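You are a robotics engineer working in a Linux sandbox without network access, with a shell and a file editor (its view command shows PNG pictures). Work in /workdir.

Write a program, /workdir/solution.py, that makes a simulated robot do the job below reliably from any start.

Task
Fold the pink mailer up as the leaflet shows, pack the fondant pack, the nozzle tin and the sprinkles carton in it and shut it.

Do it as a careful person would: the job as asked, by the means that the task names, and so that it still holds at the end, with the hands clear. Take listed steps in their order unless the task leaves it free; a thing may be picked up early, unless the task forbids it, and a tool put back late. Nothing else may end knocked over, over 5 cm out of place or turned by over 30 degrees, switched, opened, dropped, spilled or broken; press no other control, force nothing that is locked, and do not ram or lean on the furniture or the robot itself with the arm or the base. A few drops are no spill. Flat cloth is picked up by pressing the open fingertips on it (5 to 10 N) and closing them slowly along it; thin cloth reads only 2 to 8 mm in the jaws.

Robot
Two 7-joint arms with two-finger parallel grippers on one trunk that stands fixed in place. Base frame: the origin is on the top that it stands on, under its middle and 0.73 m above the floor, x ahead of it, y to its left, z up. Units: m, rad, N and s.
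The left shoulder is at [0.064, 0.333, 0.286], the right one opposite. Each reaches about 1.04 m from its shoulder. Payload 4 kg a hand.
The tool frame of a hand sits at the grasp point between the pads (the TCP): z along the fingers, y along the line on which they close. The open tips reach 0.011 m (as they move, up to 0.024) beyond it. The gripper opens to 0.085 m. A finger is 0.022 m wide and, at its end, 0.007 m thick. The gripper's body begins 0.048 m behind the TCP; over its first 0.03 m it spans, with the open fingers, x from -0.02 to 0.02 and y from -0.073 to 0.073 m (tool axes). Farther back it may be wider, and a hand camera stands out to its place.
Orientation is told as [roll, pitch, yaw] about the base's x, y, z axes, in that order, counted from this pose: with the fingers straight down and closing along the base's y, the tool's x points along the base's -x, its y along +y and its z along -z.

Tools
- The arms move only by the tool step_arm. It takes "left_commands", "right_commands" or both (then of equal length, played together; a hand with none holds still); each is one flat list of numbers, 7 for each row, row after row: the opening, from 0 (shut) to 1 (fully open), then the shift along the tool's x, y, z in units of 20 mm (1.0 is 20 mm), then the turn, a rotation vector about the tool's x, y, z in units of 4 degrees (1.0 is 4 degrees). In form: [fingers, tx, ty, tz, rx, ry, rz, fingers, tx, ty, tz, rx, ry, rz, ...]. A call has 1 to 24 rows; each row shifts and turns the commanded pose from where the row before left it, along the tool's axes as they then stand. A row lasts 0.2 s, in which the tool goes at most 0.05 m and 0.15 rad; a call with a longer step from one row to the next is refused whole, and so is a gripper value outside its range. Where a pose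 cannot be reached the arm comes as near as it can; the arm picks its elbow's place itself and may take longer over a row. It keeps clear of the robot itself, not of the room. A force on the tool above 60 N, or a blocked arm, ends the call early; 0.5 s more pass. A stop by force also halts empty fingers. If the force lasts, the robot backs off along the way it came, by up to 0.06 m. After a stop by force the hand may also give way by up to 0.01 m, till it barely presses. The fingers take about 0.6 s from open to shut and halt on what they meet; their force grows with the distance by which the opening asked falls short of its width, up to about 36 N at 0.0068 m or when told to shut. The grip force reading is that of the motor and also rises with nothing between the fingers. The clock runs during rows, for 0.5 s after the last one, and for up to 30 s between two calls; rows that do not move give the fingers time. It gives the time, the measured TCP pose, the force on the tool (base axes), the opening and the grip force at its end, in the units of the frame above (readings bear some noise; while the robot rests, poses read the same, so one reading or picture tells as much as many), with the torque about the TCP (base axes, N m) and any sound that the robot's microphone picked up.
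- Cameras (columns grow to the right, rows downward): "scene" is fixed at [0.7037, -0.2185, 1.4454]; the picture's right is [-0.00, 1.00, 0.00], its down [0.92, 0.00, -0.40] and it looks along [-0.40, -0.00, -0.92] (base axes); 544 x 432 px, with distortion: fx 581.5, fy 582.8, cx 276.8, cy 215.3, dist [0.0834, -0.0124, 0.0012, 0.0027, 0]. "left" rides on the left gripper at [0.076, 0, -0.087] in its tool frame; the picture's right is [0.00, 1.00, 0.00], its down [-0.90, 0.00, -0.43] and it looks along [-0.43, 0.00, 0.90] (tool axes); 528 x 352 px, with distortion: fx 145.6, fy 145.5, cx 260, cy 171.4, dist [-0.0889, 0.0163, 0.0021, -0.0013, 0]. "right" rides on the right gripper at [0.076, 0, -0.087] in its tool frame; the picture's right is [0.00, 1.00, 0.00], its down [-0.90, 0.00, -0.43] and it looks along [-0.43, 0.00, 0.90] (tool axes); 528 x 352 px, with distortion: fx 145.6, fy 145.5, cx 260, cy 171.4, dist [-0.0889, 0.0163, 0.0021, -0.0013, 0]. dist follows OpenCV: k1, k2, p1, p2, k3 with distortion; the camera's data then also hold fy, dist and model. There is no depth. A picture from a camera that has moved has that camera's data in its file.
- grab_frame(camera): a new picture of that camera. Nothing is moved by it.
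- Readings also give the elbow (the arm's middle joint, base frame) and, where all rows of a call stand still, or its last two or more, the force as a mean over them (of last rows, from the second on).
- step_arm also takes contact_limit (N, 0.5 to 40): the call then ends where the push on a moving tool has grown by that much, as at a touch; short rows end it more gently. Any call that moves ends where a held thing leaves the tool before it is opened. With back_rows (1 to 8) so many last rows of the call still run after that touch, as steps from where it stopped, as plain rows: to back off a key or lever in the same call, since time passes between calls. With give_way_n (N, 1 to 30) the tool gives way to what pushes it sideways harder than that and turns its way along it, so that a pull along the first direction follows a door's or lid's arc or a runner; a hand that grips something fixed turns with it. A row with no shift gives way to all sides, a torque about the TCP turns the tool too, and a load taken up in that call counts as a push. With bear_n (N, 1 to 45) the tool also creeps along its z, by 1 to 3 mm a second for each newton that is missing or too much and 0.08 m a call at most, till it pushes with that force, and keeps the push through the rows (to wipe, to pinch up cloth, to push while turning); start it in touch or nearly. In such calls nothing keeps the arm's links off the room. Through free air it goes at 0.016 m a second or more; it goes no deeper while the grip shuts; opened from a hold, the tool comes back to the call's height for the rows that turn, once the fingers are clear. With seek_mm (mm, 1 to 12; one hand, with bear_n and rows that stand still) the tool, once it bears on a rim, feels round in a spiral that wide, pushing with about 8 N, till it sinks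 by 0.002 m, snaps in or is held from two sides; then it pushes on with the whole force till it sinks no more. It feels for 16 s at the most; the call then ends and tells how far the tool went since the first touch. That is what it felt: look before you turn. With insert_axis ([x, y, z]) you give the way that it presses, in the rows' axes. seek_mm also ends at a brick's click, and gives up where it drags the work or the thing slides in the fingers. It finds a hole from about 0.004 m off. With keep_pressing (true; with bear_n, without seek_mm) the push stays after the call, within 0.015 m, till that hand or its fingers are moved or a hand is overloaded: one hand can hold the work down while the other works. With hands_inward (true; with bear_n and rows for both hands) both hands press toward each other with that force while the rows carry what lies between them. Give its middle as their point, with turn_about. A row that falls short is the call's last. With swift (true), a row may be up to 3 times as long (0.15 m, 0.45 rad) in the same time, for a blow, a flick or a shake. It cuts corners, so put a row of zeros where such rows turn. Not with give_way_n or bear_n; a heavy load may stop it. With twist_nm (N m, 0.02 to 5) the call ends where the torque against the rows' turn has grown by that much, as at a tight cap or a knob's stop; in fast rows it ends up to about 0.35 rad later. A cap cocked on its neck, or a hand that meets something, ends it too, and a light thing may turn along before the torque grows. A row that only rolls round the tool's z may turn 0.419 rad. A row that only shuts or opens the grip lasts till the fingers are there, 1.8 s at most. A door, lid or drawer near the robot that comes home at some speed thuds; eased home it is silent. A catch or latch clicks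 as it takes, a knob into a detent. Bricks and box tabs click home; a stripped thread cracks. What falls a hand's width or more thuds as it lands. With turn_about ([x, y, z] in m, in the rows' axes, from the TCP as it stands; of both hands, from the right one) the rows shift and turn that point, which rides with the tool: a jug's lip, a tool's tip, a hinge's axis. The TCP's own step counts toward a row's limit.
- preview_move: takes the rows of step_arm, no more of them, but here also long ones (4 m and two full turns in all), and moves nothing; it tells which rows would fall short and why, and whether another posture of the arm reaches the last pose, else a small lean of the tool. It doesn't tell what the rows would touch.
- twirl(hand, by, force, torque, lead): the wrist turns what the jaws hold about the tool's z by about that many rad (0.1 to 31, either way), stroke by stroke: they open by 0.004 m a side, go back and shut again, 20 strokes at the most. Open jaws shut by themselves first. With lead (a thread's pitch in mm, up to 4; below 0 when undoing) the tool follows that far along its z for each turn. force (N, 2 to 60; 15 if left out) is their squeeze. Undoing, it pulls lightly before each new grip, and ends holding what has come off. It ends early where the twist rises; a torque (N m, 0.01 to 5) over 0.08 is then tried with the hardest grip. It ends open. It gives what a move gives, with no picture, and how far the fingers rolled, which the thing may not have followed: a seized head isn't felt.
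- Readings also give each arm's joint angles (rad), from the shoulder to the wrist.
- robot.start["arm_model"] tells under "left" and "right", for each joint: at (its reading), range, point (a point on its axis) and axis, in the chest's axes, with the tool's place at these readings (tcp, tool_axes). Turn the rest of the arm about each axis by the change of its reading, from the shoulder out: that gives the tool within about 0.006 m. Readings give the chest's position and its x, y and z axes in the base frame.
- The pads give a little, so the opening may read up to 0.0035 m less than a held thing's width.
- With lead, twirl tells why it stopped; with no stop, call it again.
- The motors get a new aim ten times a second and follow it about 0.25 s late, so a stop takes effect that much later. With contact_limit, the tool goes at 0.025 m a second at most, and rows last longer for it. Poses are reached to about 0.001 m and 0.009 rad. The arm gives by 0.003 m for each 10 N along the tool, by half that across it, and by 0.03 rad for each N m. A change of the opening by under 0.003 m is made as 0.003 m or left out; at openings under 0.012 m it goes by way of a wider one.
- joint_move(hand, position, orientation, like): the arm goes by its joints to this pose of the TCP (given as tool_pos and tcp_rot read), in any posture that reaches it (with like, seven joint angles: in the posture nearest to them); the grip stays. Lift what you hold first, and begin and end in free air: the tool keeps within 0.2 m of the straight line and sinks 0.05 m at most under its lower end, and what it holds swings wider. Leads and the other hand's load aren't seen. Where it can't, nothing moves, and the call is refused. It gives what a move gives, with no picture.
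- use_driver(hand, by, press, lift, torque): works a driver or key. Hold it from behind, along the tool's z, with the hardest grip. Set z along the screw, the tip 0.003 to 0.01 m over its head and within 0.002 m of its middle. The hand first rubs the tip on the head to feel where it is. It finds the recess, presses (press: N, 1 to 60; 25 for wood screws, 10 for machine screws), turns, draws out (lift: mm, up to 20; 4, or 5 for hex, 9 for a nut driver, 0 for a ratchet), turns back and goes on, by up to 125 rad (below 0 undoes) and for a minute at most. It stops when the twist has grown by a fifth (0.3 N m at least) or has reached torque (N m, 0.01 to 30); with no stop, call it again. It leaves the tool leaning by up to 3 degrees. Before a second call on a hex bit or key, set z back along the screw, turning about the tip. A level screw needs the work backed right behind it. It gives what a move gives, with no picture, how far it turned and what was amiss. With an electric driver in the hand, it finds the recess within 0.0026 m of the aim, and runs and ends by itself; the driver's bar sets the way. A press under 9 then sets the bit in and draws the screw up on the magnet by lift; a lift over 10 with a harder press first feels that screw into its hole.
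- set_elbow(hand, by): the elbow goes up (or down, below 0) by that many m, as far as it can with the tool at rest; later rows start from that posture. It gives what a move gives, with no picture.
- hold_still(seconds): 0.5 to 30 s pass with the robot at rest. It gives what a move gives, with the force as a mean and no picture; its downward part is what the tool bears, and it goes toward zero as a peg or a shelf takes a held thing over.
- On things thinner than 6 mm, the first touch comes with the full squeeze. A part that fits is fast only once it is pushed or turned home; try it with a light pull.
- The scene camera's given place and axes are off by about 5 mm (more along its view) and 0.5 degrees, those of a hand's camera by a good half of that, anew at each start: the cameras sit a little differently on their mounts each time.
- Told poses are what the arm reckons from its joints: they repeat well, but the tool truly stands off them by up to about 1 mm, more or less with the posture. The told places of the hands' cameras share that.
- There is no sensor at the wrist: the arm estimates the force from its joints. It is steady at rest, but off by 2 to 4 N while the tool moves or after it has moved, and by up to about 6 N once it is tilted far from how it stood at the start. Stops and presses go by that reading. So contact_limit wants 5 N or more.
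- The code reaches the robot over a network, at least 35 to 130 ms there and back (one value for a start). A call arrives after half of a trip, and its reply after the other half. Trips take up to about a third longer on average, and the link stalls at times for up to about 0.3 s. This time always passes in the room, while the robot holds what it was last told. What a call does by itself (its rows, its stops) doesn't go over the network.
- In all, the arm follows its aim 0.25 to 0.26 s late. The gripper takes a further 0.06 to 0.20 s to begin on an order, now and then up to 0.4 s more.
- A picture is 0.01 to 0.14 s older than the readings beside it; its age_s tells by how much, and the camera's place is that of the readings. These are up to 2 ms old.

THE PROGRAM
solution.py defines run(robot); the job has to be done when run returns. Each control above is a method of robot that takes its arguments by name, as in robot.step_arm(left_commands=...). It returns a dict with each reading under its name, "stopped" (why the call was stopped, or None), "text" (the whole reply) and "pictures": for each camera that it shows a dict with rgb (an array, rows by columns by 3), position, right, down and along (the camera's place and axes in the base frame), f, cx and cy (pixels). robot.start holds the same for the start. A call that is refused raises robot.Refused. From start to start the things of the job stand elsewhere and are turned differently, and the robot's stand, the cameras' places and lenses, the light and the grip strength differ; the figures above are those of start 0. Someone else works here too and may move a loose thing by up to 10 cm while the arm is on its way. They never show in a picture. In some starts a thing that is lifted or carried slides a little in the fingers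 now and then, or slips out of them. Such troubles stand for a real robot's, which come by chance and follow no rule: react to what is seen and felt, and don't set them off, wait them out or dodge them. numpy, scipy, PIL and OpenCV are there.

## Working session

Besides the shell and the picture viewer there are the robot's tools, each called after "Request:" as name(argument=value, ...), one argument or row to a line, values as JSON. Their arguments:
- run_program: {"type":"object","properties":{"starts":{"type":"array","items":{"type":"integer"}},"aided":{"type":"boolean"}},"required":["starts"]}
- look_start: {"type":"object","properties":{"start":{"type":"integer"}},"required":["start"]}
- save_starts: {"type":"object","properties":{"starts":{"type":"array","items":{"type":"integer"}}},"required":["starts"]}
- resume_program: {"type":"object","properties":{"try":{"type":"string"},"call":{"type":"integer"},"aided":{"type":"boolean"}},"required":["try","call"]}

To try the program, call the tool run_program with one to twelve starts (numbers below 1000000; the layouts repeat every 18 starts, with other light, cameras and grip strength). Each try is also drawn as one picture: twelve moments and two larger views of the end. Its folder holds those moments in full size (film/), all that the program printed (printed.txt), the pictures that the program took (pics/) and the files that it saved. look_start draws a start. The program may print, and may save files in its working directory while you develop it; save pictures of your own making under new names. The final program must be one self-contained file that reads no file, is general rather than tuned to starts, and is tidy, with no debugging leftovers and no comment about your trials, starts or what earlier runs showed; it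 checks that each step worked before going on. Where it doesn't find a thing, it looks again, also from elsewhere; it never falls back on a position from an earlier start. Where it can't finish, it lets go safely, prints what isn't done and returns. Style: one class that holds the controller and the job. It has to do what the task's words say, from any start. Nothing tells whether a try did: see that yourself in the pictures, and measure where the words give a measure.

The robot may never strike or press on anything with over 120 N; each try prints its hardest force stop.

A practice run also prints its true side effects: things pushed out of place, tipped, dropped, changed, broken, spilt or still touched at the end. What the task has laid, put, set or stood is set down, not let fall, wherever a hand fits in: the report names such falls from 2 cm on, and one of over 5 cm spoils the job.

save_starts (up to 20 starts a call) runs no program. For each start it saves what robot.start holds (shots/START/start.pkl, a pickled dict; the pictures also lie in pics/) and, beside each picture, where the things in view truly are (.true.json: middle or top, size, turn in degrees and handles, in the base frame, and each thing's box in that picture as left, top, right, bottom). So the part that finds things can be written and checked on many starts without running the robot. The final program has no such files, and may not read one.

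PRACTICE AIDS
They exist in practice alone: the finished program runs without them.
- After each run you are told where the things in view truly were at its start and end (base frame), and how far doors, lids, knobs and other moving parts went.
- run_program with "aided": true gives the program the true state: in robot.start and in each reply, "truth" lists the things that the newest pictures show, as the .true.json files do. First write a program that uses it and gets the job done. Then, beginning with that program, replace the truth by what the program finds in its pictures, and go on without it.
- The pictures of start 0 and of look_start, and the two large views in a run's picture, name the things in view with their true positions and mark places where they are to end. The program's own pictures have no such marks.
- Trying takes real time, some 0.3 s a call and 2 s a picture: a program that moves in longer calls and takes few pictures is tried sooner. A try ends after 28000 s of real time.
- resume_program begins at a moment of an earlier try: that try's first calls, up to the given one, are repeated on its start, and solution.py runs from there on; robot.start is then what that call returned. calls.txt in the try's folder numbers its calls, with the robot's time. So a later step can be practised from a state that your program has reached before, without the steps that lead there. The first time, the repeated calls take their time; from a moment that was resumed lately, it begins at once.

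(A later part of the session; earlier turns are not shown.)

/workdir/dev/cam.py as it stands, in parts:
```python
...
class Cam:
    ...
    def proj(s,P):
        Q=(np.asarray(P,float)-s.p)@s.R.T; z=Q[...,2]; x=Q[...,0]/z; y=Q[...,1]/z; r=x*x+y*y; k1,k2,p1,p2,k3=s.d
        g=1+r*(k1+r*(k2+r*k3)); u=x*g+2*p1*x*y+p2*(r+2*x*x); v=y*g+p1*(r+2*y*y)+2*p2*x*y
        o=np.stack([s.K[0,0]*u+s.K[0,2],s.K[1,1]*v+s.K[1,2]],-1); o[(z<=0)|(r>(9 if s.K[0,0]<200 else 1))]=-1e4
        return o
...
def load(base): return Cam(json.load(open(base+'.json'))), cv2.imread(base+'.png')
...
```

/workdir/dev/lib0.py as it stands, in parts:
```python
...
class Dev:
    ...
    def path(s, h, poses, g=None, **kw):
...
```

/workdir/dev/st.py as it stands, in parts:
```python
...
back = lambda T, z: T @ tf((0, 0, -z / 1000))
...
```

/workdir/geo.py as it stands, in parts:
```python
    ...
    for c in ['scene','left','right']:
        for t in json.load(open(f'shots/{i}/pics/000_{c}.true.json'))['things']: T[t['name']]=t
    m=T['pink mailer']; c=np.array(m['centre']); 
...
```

Request:
run_program(
  starts=[8,6,12],
  aided=true,
)

```text
start 8: the program ran to its end; ended at 15 s after 13 calls; force stops 0; side effects: none; picture: runs/041_start8/film.png
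truly, at the start (base frame, m): pink mailer middle [0.166, -0.06, 0.002], turned 81.0 degrees; fondant pack middle [0.187, -0.383, 0.012], turned 0.0 degrees; pink mailer inside top [0.162, -0.059, 0.003], turned 81.0 degrees; nozzle tin middle [0.157, 0.322, 0.011], turned 93.0 degrees; sprinkles carton middle [0.091, 0.226, 0.013], turned 119.0 degrees; pink mailer right front ear middle [0.269, 0.049, 0.002], turned to -0.0 degrees (shut 90.0, open 0.0); pink mailer left front ear middle [0.228, -0.197, 0.002], turned to -0.0 degrees (shut 90.0, open 0.0); pink mailer right inner wall middle [0.198, 0.134, 0.002], turned to 0.0 degrees (shut 90.0, open 0.0); pink mailer right wall top middle [0.193, 0.103, 0.002], turned to 0.0 degrees (shut 90.0, open 0.0); pink mailer front wall middle [0.25, -0.074, 0.002], turned to 0.0 degrees (shut 90.0, open 0.0); pink mailer right outer wall middle [0.188, 0.071, 0.002], turned to -0.0 degrees (shut 90.0, open 0.0); pink mailer left outer wall middle [0.144, -0.191, 0.002], turned to -0.0 degrees (shut 90.0, open 0.0); pink mailer left wall top middle [0.139, -0.222, 0.002], turned to 0.0 degrees (shut 90.0, open 0.0); pink mailer left inner wall middle [0.134, -0.254, 0.002], turned to 0.0 degrees (shut 90.0, open 0.0); pink mailer right back ear middle [0.103, 0.077, 0.002], turned to 0.0 degrees (shut 90.0, open 0.0)
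truly, at the end (base frame, m): pink mailer middle [0.166, -0.06, 0.002], turned 81.0 degrees; fondant pack middle [0.187, -0.383, 0.012], turned 0.0 degrees; pink mailer inside top [0.162, -0.059, 0.003], turned 81.0 degrees; nozzle tin middle [0.157, 0.322, 0.011], turned 93.0 degrees; sprinkles carton middle [0.091, 0.226, 0.013], turned 119.0 degrees; pink mailer front wall middle [0.25, -0.074, 0.002], turned to 0.0 degrees (shut 90.0, open 0.0); pink mailer left front ear middle [0.228, -0.197, 0.002], turned to -0.0 degrees (shut 90.0, open 0.0); pink mailer left outer wall middle [0.144, -0.191, 0.002], turned to -0.0 degrees (shut 90.0, open 0.0); pink mailer left wall top middle [0.139, -0.222, 0.002], turned to 0.0 degrees (shut 90.0, open 0.0); pink mailer left inner wall middle [0.134, -0.254, 0.002], turned to 0.0 degrees (shut 90.0, open 0.0); pink mailer back wall middle [0.081, -0.046, 0.002], turned to -0.0 degrees (shut 90.0, open 0.0); pink mailer left back ear middle [0.062, -0.169, 0.002], turned to 0.0 degrees (shut 90.0, open 0.0); pink mailer right front ear middle [0.269, 0.049, 0.002], turned to -0.0 degrees (shut 90.0, open 0.0); pink mailer right outer wall middle [0.188, 0.071, 0.002], turned to -0.0 degrees (shut 90.0, open 0.0); pink mailer right wall top middle [0.193, 0.103, 0.002], turned to 0.0 degrees (shut 90.0, open 0.0); pink mailer right back ear middle [0.103, 0.077, 0.002], turned to 0.0 degrees (shut 90.0, open 0.0)
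truly, parts that move: pink mailer right front ear turns from 90 (shut) to 0 (open) degrees: -0 at the start, -0 to -0 on the way, -0 at the end; pink mailer left front ear turns from 90 (shut) to 0 (open) degrees: -0 at the start, -0 to -0 on the way, -0 at the end; pink mailer right inner wall turns from 90 (shut) to 0 (open) degrees: 0 at the start, 0 to 0 on the way, 0 at the end; pink mailer right wall top turns from 90 (shut) to 0 (open) degrees: 0 at the start, 0 to 0 on the way, 0 at the end; pink mailer front wall turns from 90 (shut) to 0 (open) degrees: 0 at the start, 0 to 0 on the way, 0 at the end; pink mailer right outer wall turns from 90 (shut) to 0 (open) degrees: -0 at the start, -0 to -0 on the way, -0 at the end; pink mailer left outer wall turns from 90 (shut) to 0 (open) degrees: -0 at the start, -0 to -0 on the way, -0 at the end; pink mailer left wall top turns from 90 (shut) to 0 (open) degrees: 0 at the start, 0 to 0 on the way, 0 at the end
free {'stopped': None, 'text': 'every row is in reach', 'every row is in reach': ''} 0.16
post {'stopped': None, 'text': "left hand would fall short: row 6 (row 6: the arm would meet the robot's body; short by 0.023 m and 0.087 rad; no clear posture reaches the last pose from here; it does with the tool turned by [-0.262, 0.0, 0.0] rad about the base axes)", 'left hand would fall short': "row 6 (row 6: the arm would meet the robot's body; short by 0.023 m and 0.087 rad; no clear posture reaches the last pose from here; it does with the tool turned by [-0.262, 0.0, 0.0] rad about the base axes)"} 0.43
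bracket {'stopped': None, 'text': 'every row is in reach', 'every row is in reach': ''} 0.16
base {'stopped': None, 'text': 'left hand would fall short: row 5, 6 (row 5: joint 4 at its end (1 is at the shoulder); short by 0.032 m and 0.192 rad; no clear posture reaches the last pose from here; it does with the tool turned by [-0.367, 0.367, 0.0] rad about the base axes)', 'left hand would fall short': 'row 5, 6 (row 5: joint 4 at its end (1 is at the shoulder); short by 0.032 m and 0.192 rad; no clear posture reaches the last pose from here; it does with the tool turned by [-0.367, 0.367, 0.0] rad about the base axes)'} 0.37
cross {'stopped': None, 'text': 'right hand would fall short: row 6 (row 6: the arm would meet the other arm; short by 0.073 m and 0.227 rad; no clear posture reaches the last pose from here; it does with the tool turned by [0.192, 0.192, 0.0] rad about the base axes)', 'right hand would fall short': 'row 6 (row 6: the arm would meet the other arm; short by 0.073 m and 0.227 rad; no clear posture reaches the last pose from here; it does with the tool turned by [0.192, 0.192, 0.0] rad about the base axes)'} 0.54

start 6: the program ran to its end; ended at 15 s after 13 calls; force stops 0; side effects: none; picture: runs/041_start6/film.png
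truly, at the start (base frame, m): pink mailer middle [0.184, 0.091, 0.002], turned -82.0 degrees; fondant pack middle [0.296, 0.324, 0.012], turned 84.0 degrees; pink mailer inside top [0.188, 0.091, 0.003], turned -82.0 degrees; nozzle tin middle [0.014, -0.106, 0.011], turned -70.0 degrees; sprinkles carton middle [0.142, -0.21, 0.013], turned 62.0 degrees; pink mailer right lid wing middle [0.368, 0.001, 0.002], turned to 0.0 degrees (shut 90.0, open 0.0); pink mailer right back ear middle [0.284, -0.022, 0.002], turned to 0.0 degrees (shut 90.0, open 0.0); pink mailer lid middle [0.352, 0.114, 0.002], turned to -0.0 degrees (shut 90.0, open 0.0); pink mailer tuck flap middle [0.431, 0.124, 0.002], turned to -0.0 degrees (shut 90.0, open 0.0); pink mailer back wall middle [0.269, 0.102, 0.002], turned to -0.0 degrees (shut 90.0, open 0.0); pink mailer right outer wall middle [0.202, -0.041, 0.002], turned to -0.0 degrees (shut 90.0, open 0.0); pink mailer right wall top middle [0.206, -0.073, 0.002], turned to 0.0 degrees (shut 90.0, open 0.0); pink mailer right inner wall middle [0.21, -0.104, 0.002], turned to 0.0 degrees (shut 90.0, open 0.0); pink mailer left lid wing middle [0.337, 0.226, 0.002], turned to 0.0 degrees (shut 90.0, open 0.0); leaflet middle [0.507, 0.492, 0.133], turned -88.0 degrees; pink mailer left back ear middle [0.25, 0.226, 0.002], turned to 0.0 degrees (shut 90.0, open 0.0)
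truly, at the end (base frame, m): pink mailer middle [0.184, 0.091, 0.002], turned -82.0 degrees; fondant pack middle [0.296, 0.324, 0.012], turned 84.0 degrees; pink mailer inside top [0.188, 0.091, 0.003], turned -82.0 degrees; nozzle tin middle [0.014, -0.106, 0.011], turned -70.0 degrees; sprinkles carton middle [0.142, -0.21, 0.013], turned 62.0 degrees; pink mailer right inner wall middle [0.21, -0.104, 0.002], turned to 0.0 degrees (shut 90.0, open 0.0); pink mailer right wall top middle [0.206, -0.073, 0.002], turned to 0.0 degrees (shut 90.0, open 0.0); pink mailer right outer wall middle [0.202, -0.041, 0.002], turned to -0.0 degrees (shut 90.0, open 0.0); pink mailer right back ear middle [0.284, -0.022, 0.002], turned to 0.0 degrees (shut 90.0, open 0.0); pink mailer right front ear middle [0.117, -0.044, 0.002], turned to -0.0 degrees (shut 90.0, open 0.0); pink mailer right lid wing middle [0.368, 0.001, 0.002], turned to 0.0 degrees (shut 90.0, open 0.0); pink mailer back wall middle [0.269, 0.102, 0.002], turned to -0.0 degrees (shut 90.0, open 0.0); pink mailer lid middle [0.352, 0.114, 0.002], turned to -0.0 degrees (shut 90.0, open 0.0); pink mailer tuck flap middle [0.431, 0.124, 0.002], turned to -0.0 degrees (shut 90.0, open 0.0); pink mailer front wall middle [0.099, 0.079, 0.002], turned to 0.0 degrees (shut 90.0, open 0.0); pink mailer left lid wing middle [0.337, 0.226, 0.002], turned to 0.0 degrees (shut 90.0, open 0.0)
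truly, parts that move: pink mailer right lid wing turns from 90 (shut) to 0 (open) degrees: 0 at the start, 0 to 0 on the way, 0 at the end; pink mailer right back ear turns from 90 (shut) to 0 (open) degrees: 0 at the start, 0 to 0 on the way, 0 at the end; pink mailer lid turns from 90 (shut) to 0 (open) degrees: -0 at the start, -0 to -0 on the way, -0 at the end; pink mailer tuck flap turns from 90 (shut) to 0 (open) degrees: -0 at the start, -0 to -0 on the way, -0 at the end; pink mailer back wall turns from 90 (shut) to 0 (open) degrees: -0 at the start, -0 to -0 on the way, -0 at the end; pink mailer right outer wall turns from 90 (shut) to 0 (open) degrees: -0 at the start, -0 to -0 on the way, -0 at the end; pink mailer right wall top turns from 90 (shut) to 0 (open) degrees: 0 at the start, 0 to 0 on the way, 0 at the end; pink mailer right inner wall turns from 90 (shut) to 0 (open) degrees: 0 at the start, 0 to 0 on the way, 0 at the end
free {'stopped': None, 'text': 'every row is in reach', 'every row is in reach': ''} 0.16
post {'stopped': None, 'text': "left hand would fall short: row 6 (row 6: the arm would meet the robot's body; short by 0.023 m and 0.087 rad; no clear posture reaches the last pose from here; it does with the tool turned by [-0.262, 0.0, 0.0] rad about the base axes)", 'left hand would fall short': "row 6 (row 6: the arm would meet the robot's body; short by 0.023 m and 0.087 rad; no clear posture reaches the last pose from here; it does with the tool turned by [-0.262, 0.0, 0.0] rad about the base axes)"} 0.33
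bracket {'stopped': None, 'text': 'every row is in reach', 'every row is in reach': ''} 0.32
base {'stopped': None, 'text': 'left hand would fall short: row 5, 6 (row 5: joint 4 at its end (1 is at the shoulder); short by 0.046 m and 0.262 rad; no clear posture reaches the last pose from here; it does with the tool turned by [-0.367, 0.367, 0.0] rad about the base axes)', 'left hand would fall short': 'row 5, 6 (row 5: joint 4 at its end (1 is at the shoulder); short by 0.046 m and 0.262 rad; no clear posture reaches the last pose from here; it does with the tool turned by [-0.367, 0.367, 0.0] rad about the base axes)'} 0.29
cross {'stopped': None, 'text': 'right hand would fall short: row 3, 4, 5, 6 (row 3: the arm would meet the other arm; short by 0.069 m and 0.209 rad; no clear posture reaches the last pose from here)', 'right hand would fall short': 'row 3, 4, 5, 6 (row 3: the arm would meet the other arm; short by 0.069 m and 0.209 rad; no clear posture reaches the last pose from here)'} 0.38

start 12: the program ran to its end; ended at 14 s after 13 calls; force stops 0; side effects: none; picture: runs/041_start12/film.png
truly, at the start (base frame, m): pink mailer middle [0.223, -0.234, 0.002], turned 77.0 degrees; fondant pack middle [0.175, -0.571, 0.012], turned 173.0 degrees; pink mailer inside top [0.219, -0.233, 0.003], turned 77.0 degrees; nozzle tin middle [0.267, 0.231, 0.011], turned 113.0 degrees; sprinkles carton middle [0.112, 0.065, 0.013], turned -130.0 degrees; pink mailer right inner wall middle [0.268, -0.043, 0.002], turned to 0.0 degrees (shut 90.0, open 0.0); pink mailer right front ear middle [0.334, -0.132, 0.002], turned to -0.0 degrees (shut 90.0, open 0.0); pink mailer right wall top middle [0.261, -0.074, 0.002], turned to 0.0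 degrees (shut 90.0, open 0.0); pink mailer right outer wall middle [0.254, -0.105, 0.002], turned to -0.0 degrees (shut 90.0, open 0.0); pink mailer right back ear middle [0.17, -0.093, 0.002], turned to 0.0 degrees (shut 90.0, open 0.0); pink mailer front wall middle [0.306, -0.254, 0.002], turned to 0.0 degrees (shut 90.0, open 0.0); pink mailer left front ear middle [0.276, -0.375, 0.002], turned to -0.0 degrees (shut 90.0, open 0.0); pink mailer right lid wing middle [0.083, -0.085, 0.002], turned to 0.0 degrees (shut 90.0, open 0.0); pink mailer back wall middle [0.14, -0.214, 0.002], turned to -0.0 degrees (shut 90.0, open 0.0); pink mailer left inner wall middle [0.178, -0.425, 0.002], turned to 0.0 degrees (shut 90.0, open 0.0); pink mailer left wall top middle [0.185, -0.394, 0.002], turned to 0.0 degrees (shut 90.0, open 0.0)
truly, at the end (base frame, m): pink mailer middle [0.223, -0.234, 0.002], turned 77.0 degrees; fondant pack middle [0.175, -0.571, 0.012], turned 173.0 degrees; pink mailer inside top [0.219, -0.233, 0.003], turned 77.0 degrees; nozzle tin middle [0.267, 0.231, 0.011], turned 113.0 degrees; sprinkles carton middle [0.112, 0.065, 0.013], turned -130.0 degrees; pink mailer right outer wall middle [0.254, -0.105, 0.002], turned to -0.0 degrees (shut 90.0, open 0.0); pink mailer right wall top middle [0.261, -0.074, 0.002], turned to 0.0 degrees (shut 90.0, open 0.0); pink mailer right back ear middle [0.17, -0.093, 0.002], turned to 0.0 degrees (shut 90.0, open 0.0); pink mailer right inner wall middle [0.268, -0.043, 0.002], turned to 0.0 degrees (shut 90.0, open 0.0); pink mailer right front ear middle [0.334, -0.132, 0.002], turned to -0.0 degrees (shut 90.0, open 0.0); pink mailer back wall middle [0.14, -0.214, 0.002], turned to -0.0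 degrees (shut 90.0, open 0.0); pink mailer front wall middle [0.306, -0.254, 0.002], turned to 0.0 degrees (shut 90.0, open 0.0); pink mailer right lid wing middle [0.083, -0.085, 0.002], turned to 0.0 degrees (shut 90.0, open 0.0); pink mailer lid middle [0.058, -0.195, 0.002], turned to -0.0 degrees (shut 90.0, open 0.0); pink mailer left outer wall middle [0.193, -0.363, 0.002], turned to -0.0 degrees (shut 90.0, open 0.0); pink mailer left back ear middle [0.112, -0.336, 0.002], turned to 0.0 degrees (shut 90.0, open 0.0)
truly, parts that move: pink mailer right inner wall turns from 90 (shut) to 0 (open) degrees: 0 at the start, 0 to 0 on the way, 0 at the end; pink mailer right front ear turns from 90 (shut) to 0 (open) degrees: -0 at the start, -0 to -0 on the way, -0 at the end; pink mailer right wall top turns from 90 (shut) to 0 (open) degrees: 0 at the start, 0 to 0 on the way, 0 at the end; pink mailer right outer wall turns from 90 (shut) to 0 (open) degrees: -0 at the start, -0 to -0 on the way, -0 at the end; pink mailer right back ear turns from 90 (shut) to 0 (open) degrees: 0 at the start, 0 to 0 on the way, 0 at the end; pink mailer front wall turns from 90 (shut) to 0 (open) degrees: 0 at the start, 0 to 0 on the way, 0 at the end; pink mailer left front ear turns from 90 (shut) to 0 (open) degrees: -0 at the start, -0 to -0 on the way, -0 at the end; pink mailer right lid wing turns from 90 (shut) to 0 (open) degrees: 0 at the start, 0 to 0 on the way, 0 at the end
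free {'stopped': None, 'text': 'every row is in reach', 'every row is in reach': ''} 0.1
post {'stopped': None, 'text': "left hand would fall short: row 6 (row 6: the arm would meet the robot's body; short by 0.023 m and 0.087 rad; no clear posture reaches the last pose from here; it does with the tool turned by [-0.262, 0.0, 0.0] rad about the base axes)", 'left hand would fall short': "row 6 (row 6: the arm would meet the robot's body; short by 0.023 m and 0.087 rad; no clear posture reaches the last pose from here; it does with the tool turned by [-0.262, 0.0, 0.0] rad about the base axes)"} 0.4
bracket {'stopped': None, 'text': 'every row is in reach', 'every row is in reach': ''} 0.13
base {'stopped': None, 'text': 'left hand would fall short: row 5, 6 (row 5: joint 4 at its end (1 is at the shoulder); short by 0.043 m and 0.262 rad; no clear posture reaches the last pose from here; it does with the tool turned by [-0.367, 0.367, 0.0] rad about the base axes)', 'left hand would fall short': 'row 5, 6 (row 5: joint 4 at its end (1 is at the shoulder); short by 0.043 m and 0.262 rad; no clear posture reaches the last pose from here; it does with the tool turned by [-0.367, 0.367, 0.0] rad about the base axes)'} 0.35
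cross {'stopped': None, 'text': 'right hand would fall short: row 5, 6 (row 5: the arm would meet the other arm; short by 0.007 m and 0.017 rad; no clear posture reaches the last pose from here; it does with the tool turned by [0.524, 0.0, 0.0] rad about the base axes)', 'right hand would fall short': 'row 5, 6 (row 5: the arm would meet the other arm; short by 0.007 m and 0.017 rad; no clear posture reaches the last pose from here; it does with the tool turned by [0.524, 0.0, 0.0] rad about the base axes)'} 0.36
```

```bash
cd /workdir; ls -ld --time-style=full-iso runs/04[1-3]*; ls -l --time-style=full-iso runs/04[1-3]*/calls.txt solution.py
```

```text
drwxr-xr-x 4 agent agent 4096 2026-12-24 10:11:41.123228867 +0000 runs/041_start12
drwxr-xr-x 4 agent agent 4096 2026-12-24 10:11:42.259228816 +0000 runs/041_start6
drwxr-xr-x 4 agent agent 4096 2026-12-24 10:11:40.471228896 +0000 runs/041_start8
-rw-r--r-- 1 agent agent   259 1970-01-01 00:00:00.000000000 +0000 runs/041_start12/calls.txt
-rw-r--r-- 1 agent agent   259 1970-01-01 00:00:00.000000000 +0000 runs/041_start6/calls.txt
-rw-r--r-- 1 agent agent   259 1970-01-01 00:00:00.000000000 +0000 runs/041_start8/calls.txt
-rw-r--r-- 1 agent agent 20817 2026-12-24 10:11:00.379177322 +0000 solution.py
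```

```bash
cd /workdir; ls runs/041_start6/pics runs/041_start8/pics; python3 - <<'E'
import sys,glob; sys.path.insert(0,'dev')
from cam import *
import numpy as np
T=[]
for f in sorted(glob.glob('runs/041_start6/pics/*right.png'))[-2:]+sorted(glob.glob('runs/041_start8/pics/*right.png'))[-1:]+['shots/5/pics/000_scene.png','shots/7/pics/000_scene.png','shots/12/pics/000_scene.png']:
    c,im=load(f[:-4]); o=c.proj([.03,0,.07]); S=5; r=45
    x,y=int(o[0]),int(o[1]); P=cv2.copyMakeBorder(im,60,60,60,60,0); crop=cv2.resize(P[y+60-r:y+60+r,x+60-r:x+60+r],None,fx=S,fy=S,interpolation=cv2.INTER_CUBIC)
    def line(pts,col):
        q=((c.proj(np.array(pts,float))-[x-r,y-r]+.5)*S).astype(np.int32); cv2.polylines(crop,[q],False,col,1)
    a=np.linspace(0,6.29,30)
    for z,R in((0,.045),(.06,.045),(.2,.02)): line(np.c_[.02+R*np.cos(a),R*np.sin(a),0*a+z],(0,255,0))
    line([(-.05,-.02,.1),(.09,-.02,.1),(.09,.02,.1),(-.05,.02,.1),(-.05,-.02,.1)],(0,0,255))
    T.append(crop)
cv2.imwrite('v/b.png',np.vstack([np.hstack(T[:3]),np.hstack(T[3:])]))
E
```

```text
runs/041_start6/pics:
000_left.json
000_left.png
000_right.json
000_right.png
000_scene.json
000_scene.png
011_left.json
011_left.png
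012_right.json
012_right.png
013_scene.json
013_scene.png
015_right.json
015_right.png

runs/041_start8/pics:
000_left.json
000_left.png
000_right.json
000_right.png
000_scene.json
000_scene.png
011_left.json
011_left.png
012_right.json
012_right.png
013_scene.json
013_scene.png
015_right.json
015_right.png
```

View /workdir/v/b.png

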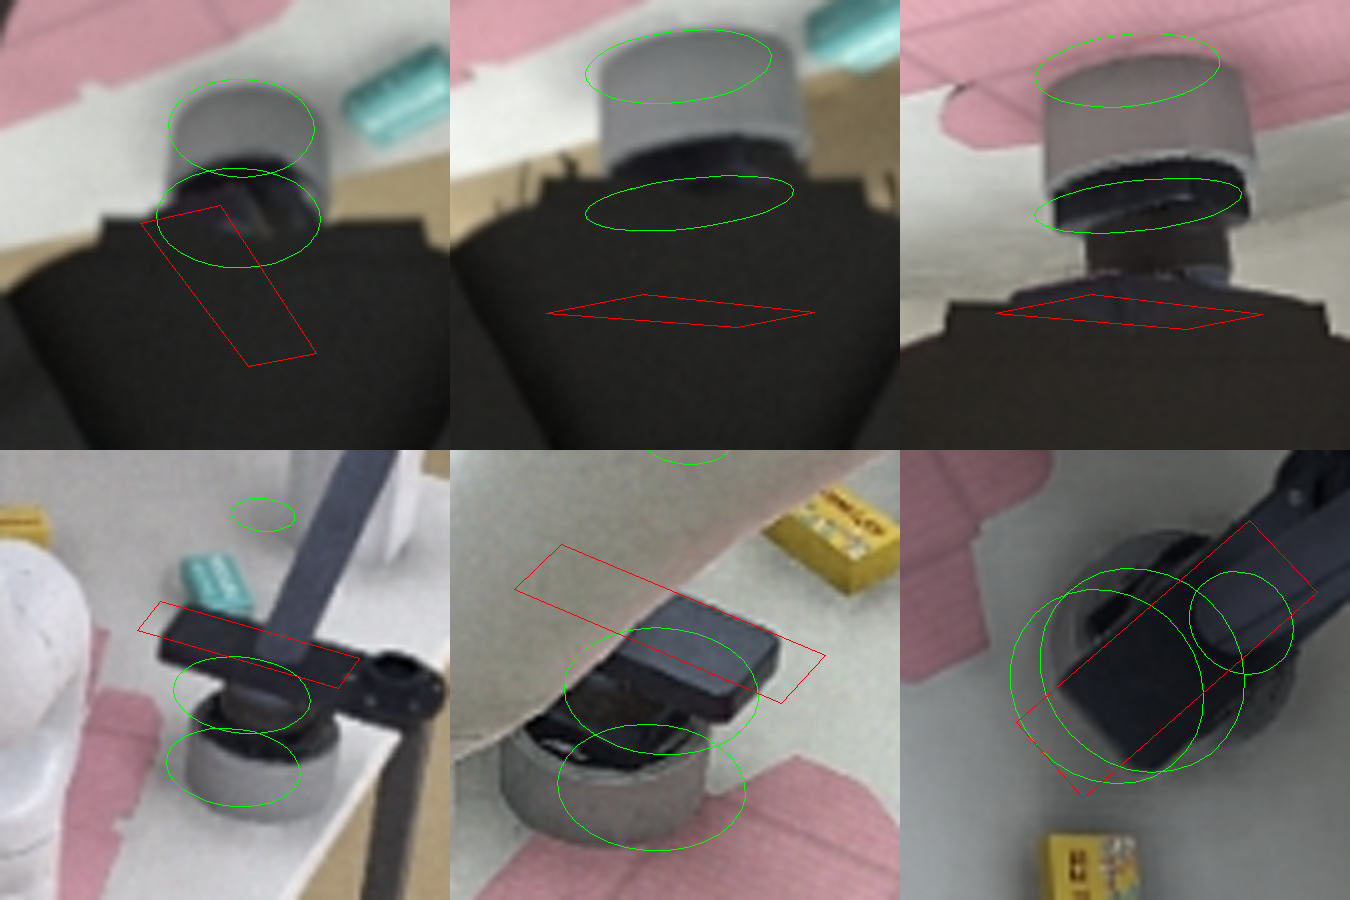

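```bash
cd /workdir
python3 - <<'E'
import sys,glob,json; sys.path.insert(0,'dev')
from cam import *
import numpy as np
cv=np.full((700,900,3),255,np.uint8)
def put(P,col):
    for a,b in P[np.random.permutation(len(P))[:150]]:
        cv2.circle(cv,(int(450+a*300),int(250-b*220)),1,col,-1)
W=[]
for s in range(18):
    for f in glob.glob(f'shots/{s}/pics/*.png'):
        c,im=load(f[:-4]); j=json.load(open(f[:-4]+'.true.json')); T={t['name']:t for t in (j if isinstance(j,list) else j['things'])}
        L=np.log(cv2.GaussianBlur(im.astype(np.float32),(0,0),.8)+8); ab=np.stack([L[...,2]-L[...,1],L[...,0]-L[...,1]],-1)
        def samp(P):
            q=c.proj(P); ok=(q[:,0]>0)&(q[:,1]>0)&(q[:,0]<im.shape[1]-1)&(q[:,1]<im.shape[0]-1); q=q[ok].round().astype(int); return ab[q[:,1],q[:,0]],im[q[:,1],q[:,0]]
        X,Y=np.meshgrid(np.arange(0,.35,.01),np.arange(-.5,.45,.01)); t,v=samp(np.c_[X.ravel(),Y.ravel(),0*X.ravel()])
        ok=(np.abs(t).max(1)<.25)&(v[:,1]>60)
        if ok.sum()<50: print('few',f); continue
        w=np.median(t[ok],0); W.append([*w,np.median(v[ok,1]),np.median(np.abs(t[ok]-w))])
        P=ab[im.max(2)>55]-w; put(P,(160,160,160)); put(P,(160,160,160))
        for n,col in(('pink mailer',(150,0,255)),('fondant pack',(200,0,100)),('nozzle tin',(160,160,0)),('sprinkles carton',(0,190,220))):
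            if n in T:
                t=T[n]; g=np.random.uniform(-1,1,(30,3))*([.1,.05,0] if n[0]=='p' else [.025,.014,0]); a=np.radians(t['yaw']); R=np.array([[np.cos(a),-np.sin(a),0],[np.sin(a),np.cos(a),0],[0,0,1]])
                p,v=samp(g@R.T+t['centre']); put((p-w)[v.max(1)>55],col)
for k in np.arange(-2,1.6,.2):
    cv2.line(cv,(int(450+k*300),0),(int(450+k*300),8),(0,0,0)); cv2.putText(cv,f'{k:.1f}',(int(440+k*300),20),0,.35,(0,0,0)); cv2.putText(cv,f'{k:.1f}',(2,int(254-k*220)),0,.35,(0,0,0))
cv2.imwrite('v/b.png',cv); W=np.array(W); print(W.min(0),W.max(0))
E
```

```text
[-6.01878166e-02 -1.08026981e-01  1.40000000e+02  1.71160698e-03] [2.23627806e-01 6.80866241e-02 2.46000000e+02 5.49142361e-02]
```

View /workdir/v/b.png

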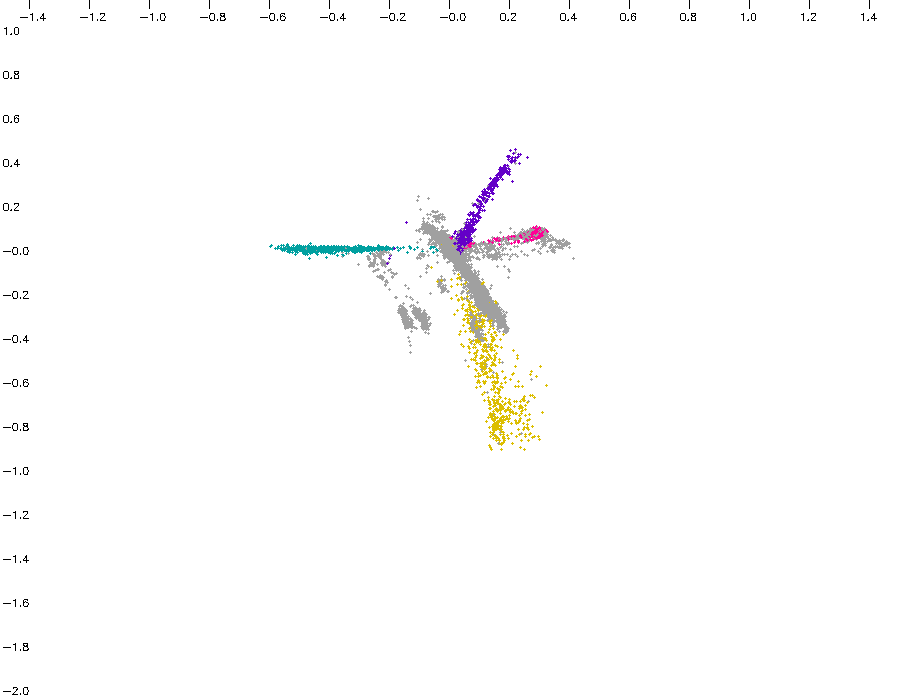

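```bash
cd /workdir; cut -c1-170 runs/032_start8/printed.txt | grep -v "tcp" | head -60; grep ">>" runs/024_start8/printed.txt | cut -c1-170 | head; grep ">>" runs/021_start8/printed.txt | cut -c1-170 | head -6; grep ">>" runs/026_start8/printed.txt | cut -c1-170 | head -8; grep ">>" runs/033_start8/printed.txt | cut -c1-170 | head -4
```

```text
  >> released [0.312, -0.068, 0.002] 112.0 0 lbe=86.3 lfe=85.4 liw=88.5 rbe=89.5 rfe=89.5 riw=102 row=89.6 rwt=77.1
  box [0.312, -0.068, 0.002] -247.8 tilt 0 fresh
pinch t321 l err[ 0.8 -0.2  0.1] F[-2.  0.  1.] o2.7 r err[-0.1  0.3  0.2] F[ 0. -0. -0.] o29.9
  >> placed [0.285, 0.02, 0.002] 90.0 0 bw=86.2 fw=90 lfe=85.4 liw=88.5 rbe=89.5 rfe=89.5 riw=102.1 row=89.7 rwt=77
push t329 l err[3.3 0.4 0. ] F[ 4. -0.  1.] o3.1 r err[-3.1  1.4  0.8] F[-8. -0.  5.] o0.0
  >> 50 [0.284, 0.024, 0.002] 90.0 0 fw=90.2 lbe=86 lfe=86.3 liw=104.1 low=44.9 lwt=15.9 rfe=89.5 riw=102.2 row=89.7 rwt=76.9
  >> rest [0.285, 0.02, 0.002] 90.0 0 fw=90.2 lbe=86 liw=89.3 low=19.9 lwt=10.2 rbe=89.5 rfe=89.5 riw=102.2 row=89.7 rwt=76.9
outer t340 l err[1.6 0.5 0.4] F[2. 0. 1.] o3.1 r err[-0.7  1.  -0.1] F[-4.  1. -1.] o0.0
  >> outer [0.284, 0.021, 0.003] 90.0 0 fw=90.2 lbe=90 lfe=90 liw=88.7 low=90.4 lwt=10.2 rfe=89.5 riw=102.2 row=89.7 rwt=76.9
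  >> outer rest [0.285, 0.02, 0.002] 90.0 0 fw=90.3 lbe=86.1 liw=88.7 low=48.7 lwt=10.2 rbe=89.5 rfe=89.5 riw=102.2 row=89.7 rwt=76.9
caught t346 l err[1.  0.3 0.4] F[1. 0. 1.] o2.7 r err[ 0.2 -0.1  0.3] F[-2.  1. -1.] o85.3
  >> caught [0.285, 0.02, 0.002] 90.0 0 fw=90.2 lbe=89.6 lfe=89.6 liw=88.6 low=90.1 lwt=10.2 rfe=89.5 riw=102.2 row=89.7 rwt=76.9
down t348 l err[0.7 0.4 0. ] F[ 1. -0.  1.] o3.1 r err[ 0.1 -0.4  0.8] F[-2. -1.  1.] o32.0
  >> down [0.285, 0.021, 0.002] 90.0 0 fw=90.1 lbe=89.5 lfe=89.5 liw=123.9 low=89.8 lwt=14 rfe=89.5 riw=102.3 row=89.7 rwt=76.9
   ~ ['stopped in row 11 (right hand): the held thing left the tool; the commanded pose is now the measured one']
lean t353 l err[-4.3  1.7  0. ] F[-5.  1.  2.] o3.1 r err[ 1.5 -0.7  0.7] F[ 6. -2.  0.] o20.4
  >> lean [0.284, 0.015, 0.002] 91.0 0 fw=90 lbe=90 lfe=90.2 liw=126.9 low=90.5 lwt=44 rfe=89.5 riw=102.3 row=89.7 rwt=76.8
press 23 t354 l err[-4.3  1.6 -0.1] F[-5.  1.  2.] o3.1 r err[ 1.5 -0.4  4.1] F[ 5. -1. 10.] o20.1
press 16 t355 l err[-4.3  1.5 -0.1] F[-5.  1.  2.] o3.1 r err[ 1.5 -1.2  9.1] F[ 4.  0. 24.] o20.1
press 9 t356 l err[-4.3  1.4  0. ] F[-5.  1.  2.] o3.1 r err[ 1.1 -1.6 14.2] F[ 1.  2. 39.] o21.1
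  >> pressed [0.284, 0.015, 0.002] 91.0 0 fw=90 lbe=89.5 lfe=89.5 liw=108.7 low=89.7 lwt=66.4 rfe=89.5 riw=102.3 row=89.7 rwt=76.8 bw=86.7
roll 12 t359 l err[-4.   1.1 -0.2] F[-5.  0.  2.] o3.1 r err[ 2.  -1.8 14.4] F[ 2.  3. 37.] o20.7
  >> roll [0.285, 0.015, 0.002] 91.0 0 bw=86.7 fw=90 lbe=89.5 lfe=89.5 liw=108 low=89.8 lwt=69.6 riw=102.3 row=89.7 rwt=76.8
roll 15 t362 l err[-3.9  1.3 -0.2] F[-5.  1.  2.] o3.1 r err[ 3.6 -1.8 15.5] F[ 4.  1. 39.] o20.7
  >> roll [0.285, 0.015, 0.002] 91.0 0 bw=86.7 fw=90 lbe=90 lfe=90 liw=108.9 low=90.4 lwt=68.9 riw=102.3 row=89.7 rwt=76.8
roll 18 t364 l err[-3.7  1.8  0. ] F[-5.  1.  3.] o3.1 r err[ 4.6 -1.9 15.8] F[ 6.  2. 41.] o21.8
  >> roll [0.284, 0.015, 0.002] 91.0 0 bw=86.7 fw=90 lbe=90.3 lfe=90.2 liw=109.2 low=90.4 lwt=68.9 riw=102.3 row=89.7 rwt=76.8
   ~ ['heard: click, click']
roll 21 t367 l err[-4.2  2.1  0. ] F[-5.  1.  2.] o3.1 r err[ 4.5 -2.4 13.3] F[ 8. -3. 39.] o23.5
  >> roll [0.284, 0.013, 0.002] 92.0 0 bw=88 fw=89.2 lbe=90 lfe=90 liw=98.5 low=90.4 lwt=81.9 riw=102.3 row=89.7 rwt=76.8
   ~ ['stopped in row 5 (right hand): the held thing left the tool; the commanded pose is now the measured one']
free t371 l err[-2.4  1.3 -0.1] F[-2.  0.  1.] o2.7 r err[ 0.5  0.  -0.1] F[ 1. -1. -1.] o18.7
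  >> free [0.284, 0.017, 0.002] 90.0 0 fw=90.3 lbe=89.5 lfe=89.5 liw=100.1 low=89.6 lwt=79 riw=102.3 row=89.7 rwt=76.8
  >> done [0.284, 0.017, 0.002] 90.0 0 lfe=89.5 liw=100.1 low=89.6 lwt=79 riw=102.3 row=89.7 rwt=76.8 fw=90.3
  >> stroke [0.316, -0.069, 0.002] 110.0 0 bw=27.2 lbe=89.9 lfe=85.5 liw=88.7 lwt=10.3 rbe=86.6 rfe=85.4 riw=88.5
  >> stroke [0.317, -0.069, 0.002] 110.0 0 bw=56 lbe=86.1 lfe=85.5 liw=88.7 rbe=89.9 rfe=85.4 riw=88.4 rwt=10.1
  >> stroke [0.317, -0.069, 0.002] 110.0 0 lbe=89.9 lfe=85.5 liw=88.6 lwt=10.3 rbe=86.9 rfe=85.4 riw=88.4
  >> 50 [0.318, -0.072, 0.002] 110.0 0 lbe=90.7 lfe=85.5 liw=88.6 lwt=10.3 rbe=86.9 rfe=85.3 riw=103.2 row=43.5 rwt=15.7
  >> outer [0.318, -0.075, 0.002] 109.0 0 lbe=91.7 lfe=85.5 liw=88.6 lwt=10.3 rbe=88.7 rfe=88 riw=97.5 row=84.7 rwt=14.8
  >> outer rest [0.321, -0.071, 0.002] 108.0 0 bw=85.2 lbe=92.2 lfe=85.5 liw=88.6 lwt=10.3 riw=89.5 row=45.1 rwt=9.8
  >> caught [0.321, -0.071, 0.003] 108.0 1 lbe=92.5 lfe=85.5 liw=88.6 lwt=10.3 rbe=88.9 rfe=88.3 riw=89.3 row=85.9 rwt=9.8
  >> down [0.322, -0.072, 0.002] 108.0 0 lbe=92.7 lfe=85.5 liw=88.6 lwt=10.3 rbe=89.7 rfe=89.6 riw=123.8 row=90.1 rwt=26.3
  >> shut [0.321, -0.068, 0.002] 108.0 0 lbe=91.3 lfe=85.5 liw=88.6 lwt=10.3 rbe=89.9 rfe=89.8 riw=123.7 row=90.4 rwt=44.4
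  >> seat [0.321, -0.068, 0.002] 109.0 0 lbe=91.1 lfe=85.5 liw=88.6 lwt=10.3 rbe=89.9 rfe=90 riw=122.6 row=90.5 rwt=56.7
  >> 44 [0.303, -0.001, 0.002] 90.0 0 fw=71.1 lfe=85.6 liw=30.1 lwt=10.9 rbe=86.9 rfe=85.5
  >> inner top [0.303, -0.001, 0.002] 90.0 0 fw=71.1 lbe=86.1 lfe=85.6 liw=154.2 lwt=23.8 rbe=86.9 rfe=85.5
  >> inner rest [0.303, -0.001, 0.002] 90.0 0 fw=71.1 lbe=86.1 lfe=85.6 liw=89 lwt=10.4 rbe=86.9 rfe=85.5
  >> 44 [0.303, -0.001, 0.002] 90.0 0 fw=71.1 lbe=86.1 lfe=85.6 rfe=85.5 riw=31.2 rwt=10.8
  >> inner top [0.303, -0.001, 0.002] 90.0 0 fw=71.1 lbe=86.1 lfe=85.6 rbe=86.9 rfe=85.5 riw=154.2 rwt=23.8
  >> inner rest [0.303, -0.001, 0.002] 90.0 0 fw=71.1 lbe=86.1 lfe=85.6 rbe=86.9 rfe=85.5 riw=88.7 rwt=10.1
  >> outer [0.323, -0.072, 0.002] 107.0 0 lbe=93.4 lfe=85.4 liw=88.6 lwt=10.3 rbe=89.8 rfe=89.9 riw=88.5 row=90.3 rwt=10.1
  >> outer rest [0.323, -0.072, 0.002] 107.0 0 bw=85.3 lbe=93.5 lfe=85.4 liw=88.6 lwt=10.3 riw=88.5 row=48.7 rwt=10.1
  >> caught [0.324, -0.071, 0.003] 106.0 1 lbe=93.9 lfe=85.4 liw=88.6 lwt=10.3 rbe=89.1 rfe=88.8 riw=88.5 row=87.4 rwt=10.1
  >> down [0.325, -0.072, 0.002] 106.0 0 lbe=94.1 lfe=85.4 liw=88.6 lwt=10.3 rbe=89.6 rfe=89.6 riw=125.7 row=90 rwt=14.2
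  >> lean [0.317, -0.069, 0.002] 110.0 0 lbe=89.9 lfe=85.4 liw=88.5 lwt=10.3 rbe=89.8 rfe=89.8 riw=123.3 row=90.3 rwt=38.1
  >> seat [0.317, -0.069, 0.002] 110.0 0 lbe=89.9 lfe=85.4 liw=88.5 lwt=10.3 rbe=90 rfe=89.9 riw=122.7 row=90.4 rwt=47.1
  >> seat [0.317, -0.069, 0.002] 110.0 0 lbe=89.9 lfe=85.4 liw=88.5 lwt=10.3 rbe=90 rfe=89.9 riw=122.1 row=90.4 rwt=49.4
  >> seat [0.317, -0.069, 0.002] 110.0 0 lbe=89.9 lfe=85.4 liw=88.5 lwt=10.2 rbe=90.1 rfe=89.9 riw=123.4 row=90.4 rwt=44.7
  >> pinch [0.283, 0.017, 0.003] 90.0 2 bw=89.3 lwt=79 rwt=76.8
  >> folded [0.283, 0.018, 0.003] 90.0 2 bw=89.3 llw=93.6 lwt=79 rlw=94.1 rwt=76.8
  >> tilted [0.28, 0.017, 0.002] 90.0 0 fw=90.3 llw=93.9 lwt=78.8 lid=43.6 rlw=93.9 rwt=76.6
  >> released [0.367, 0.017, 0.035] 90.0 15 fw=90.3 llw=83.8 lwt=78.8 lid=17.7 rlw=83.8 rwt=76.6
```

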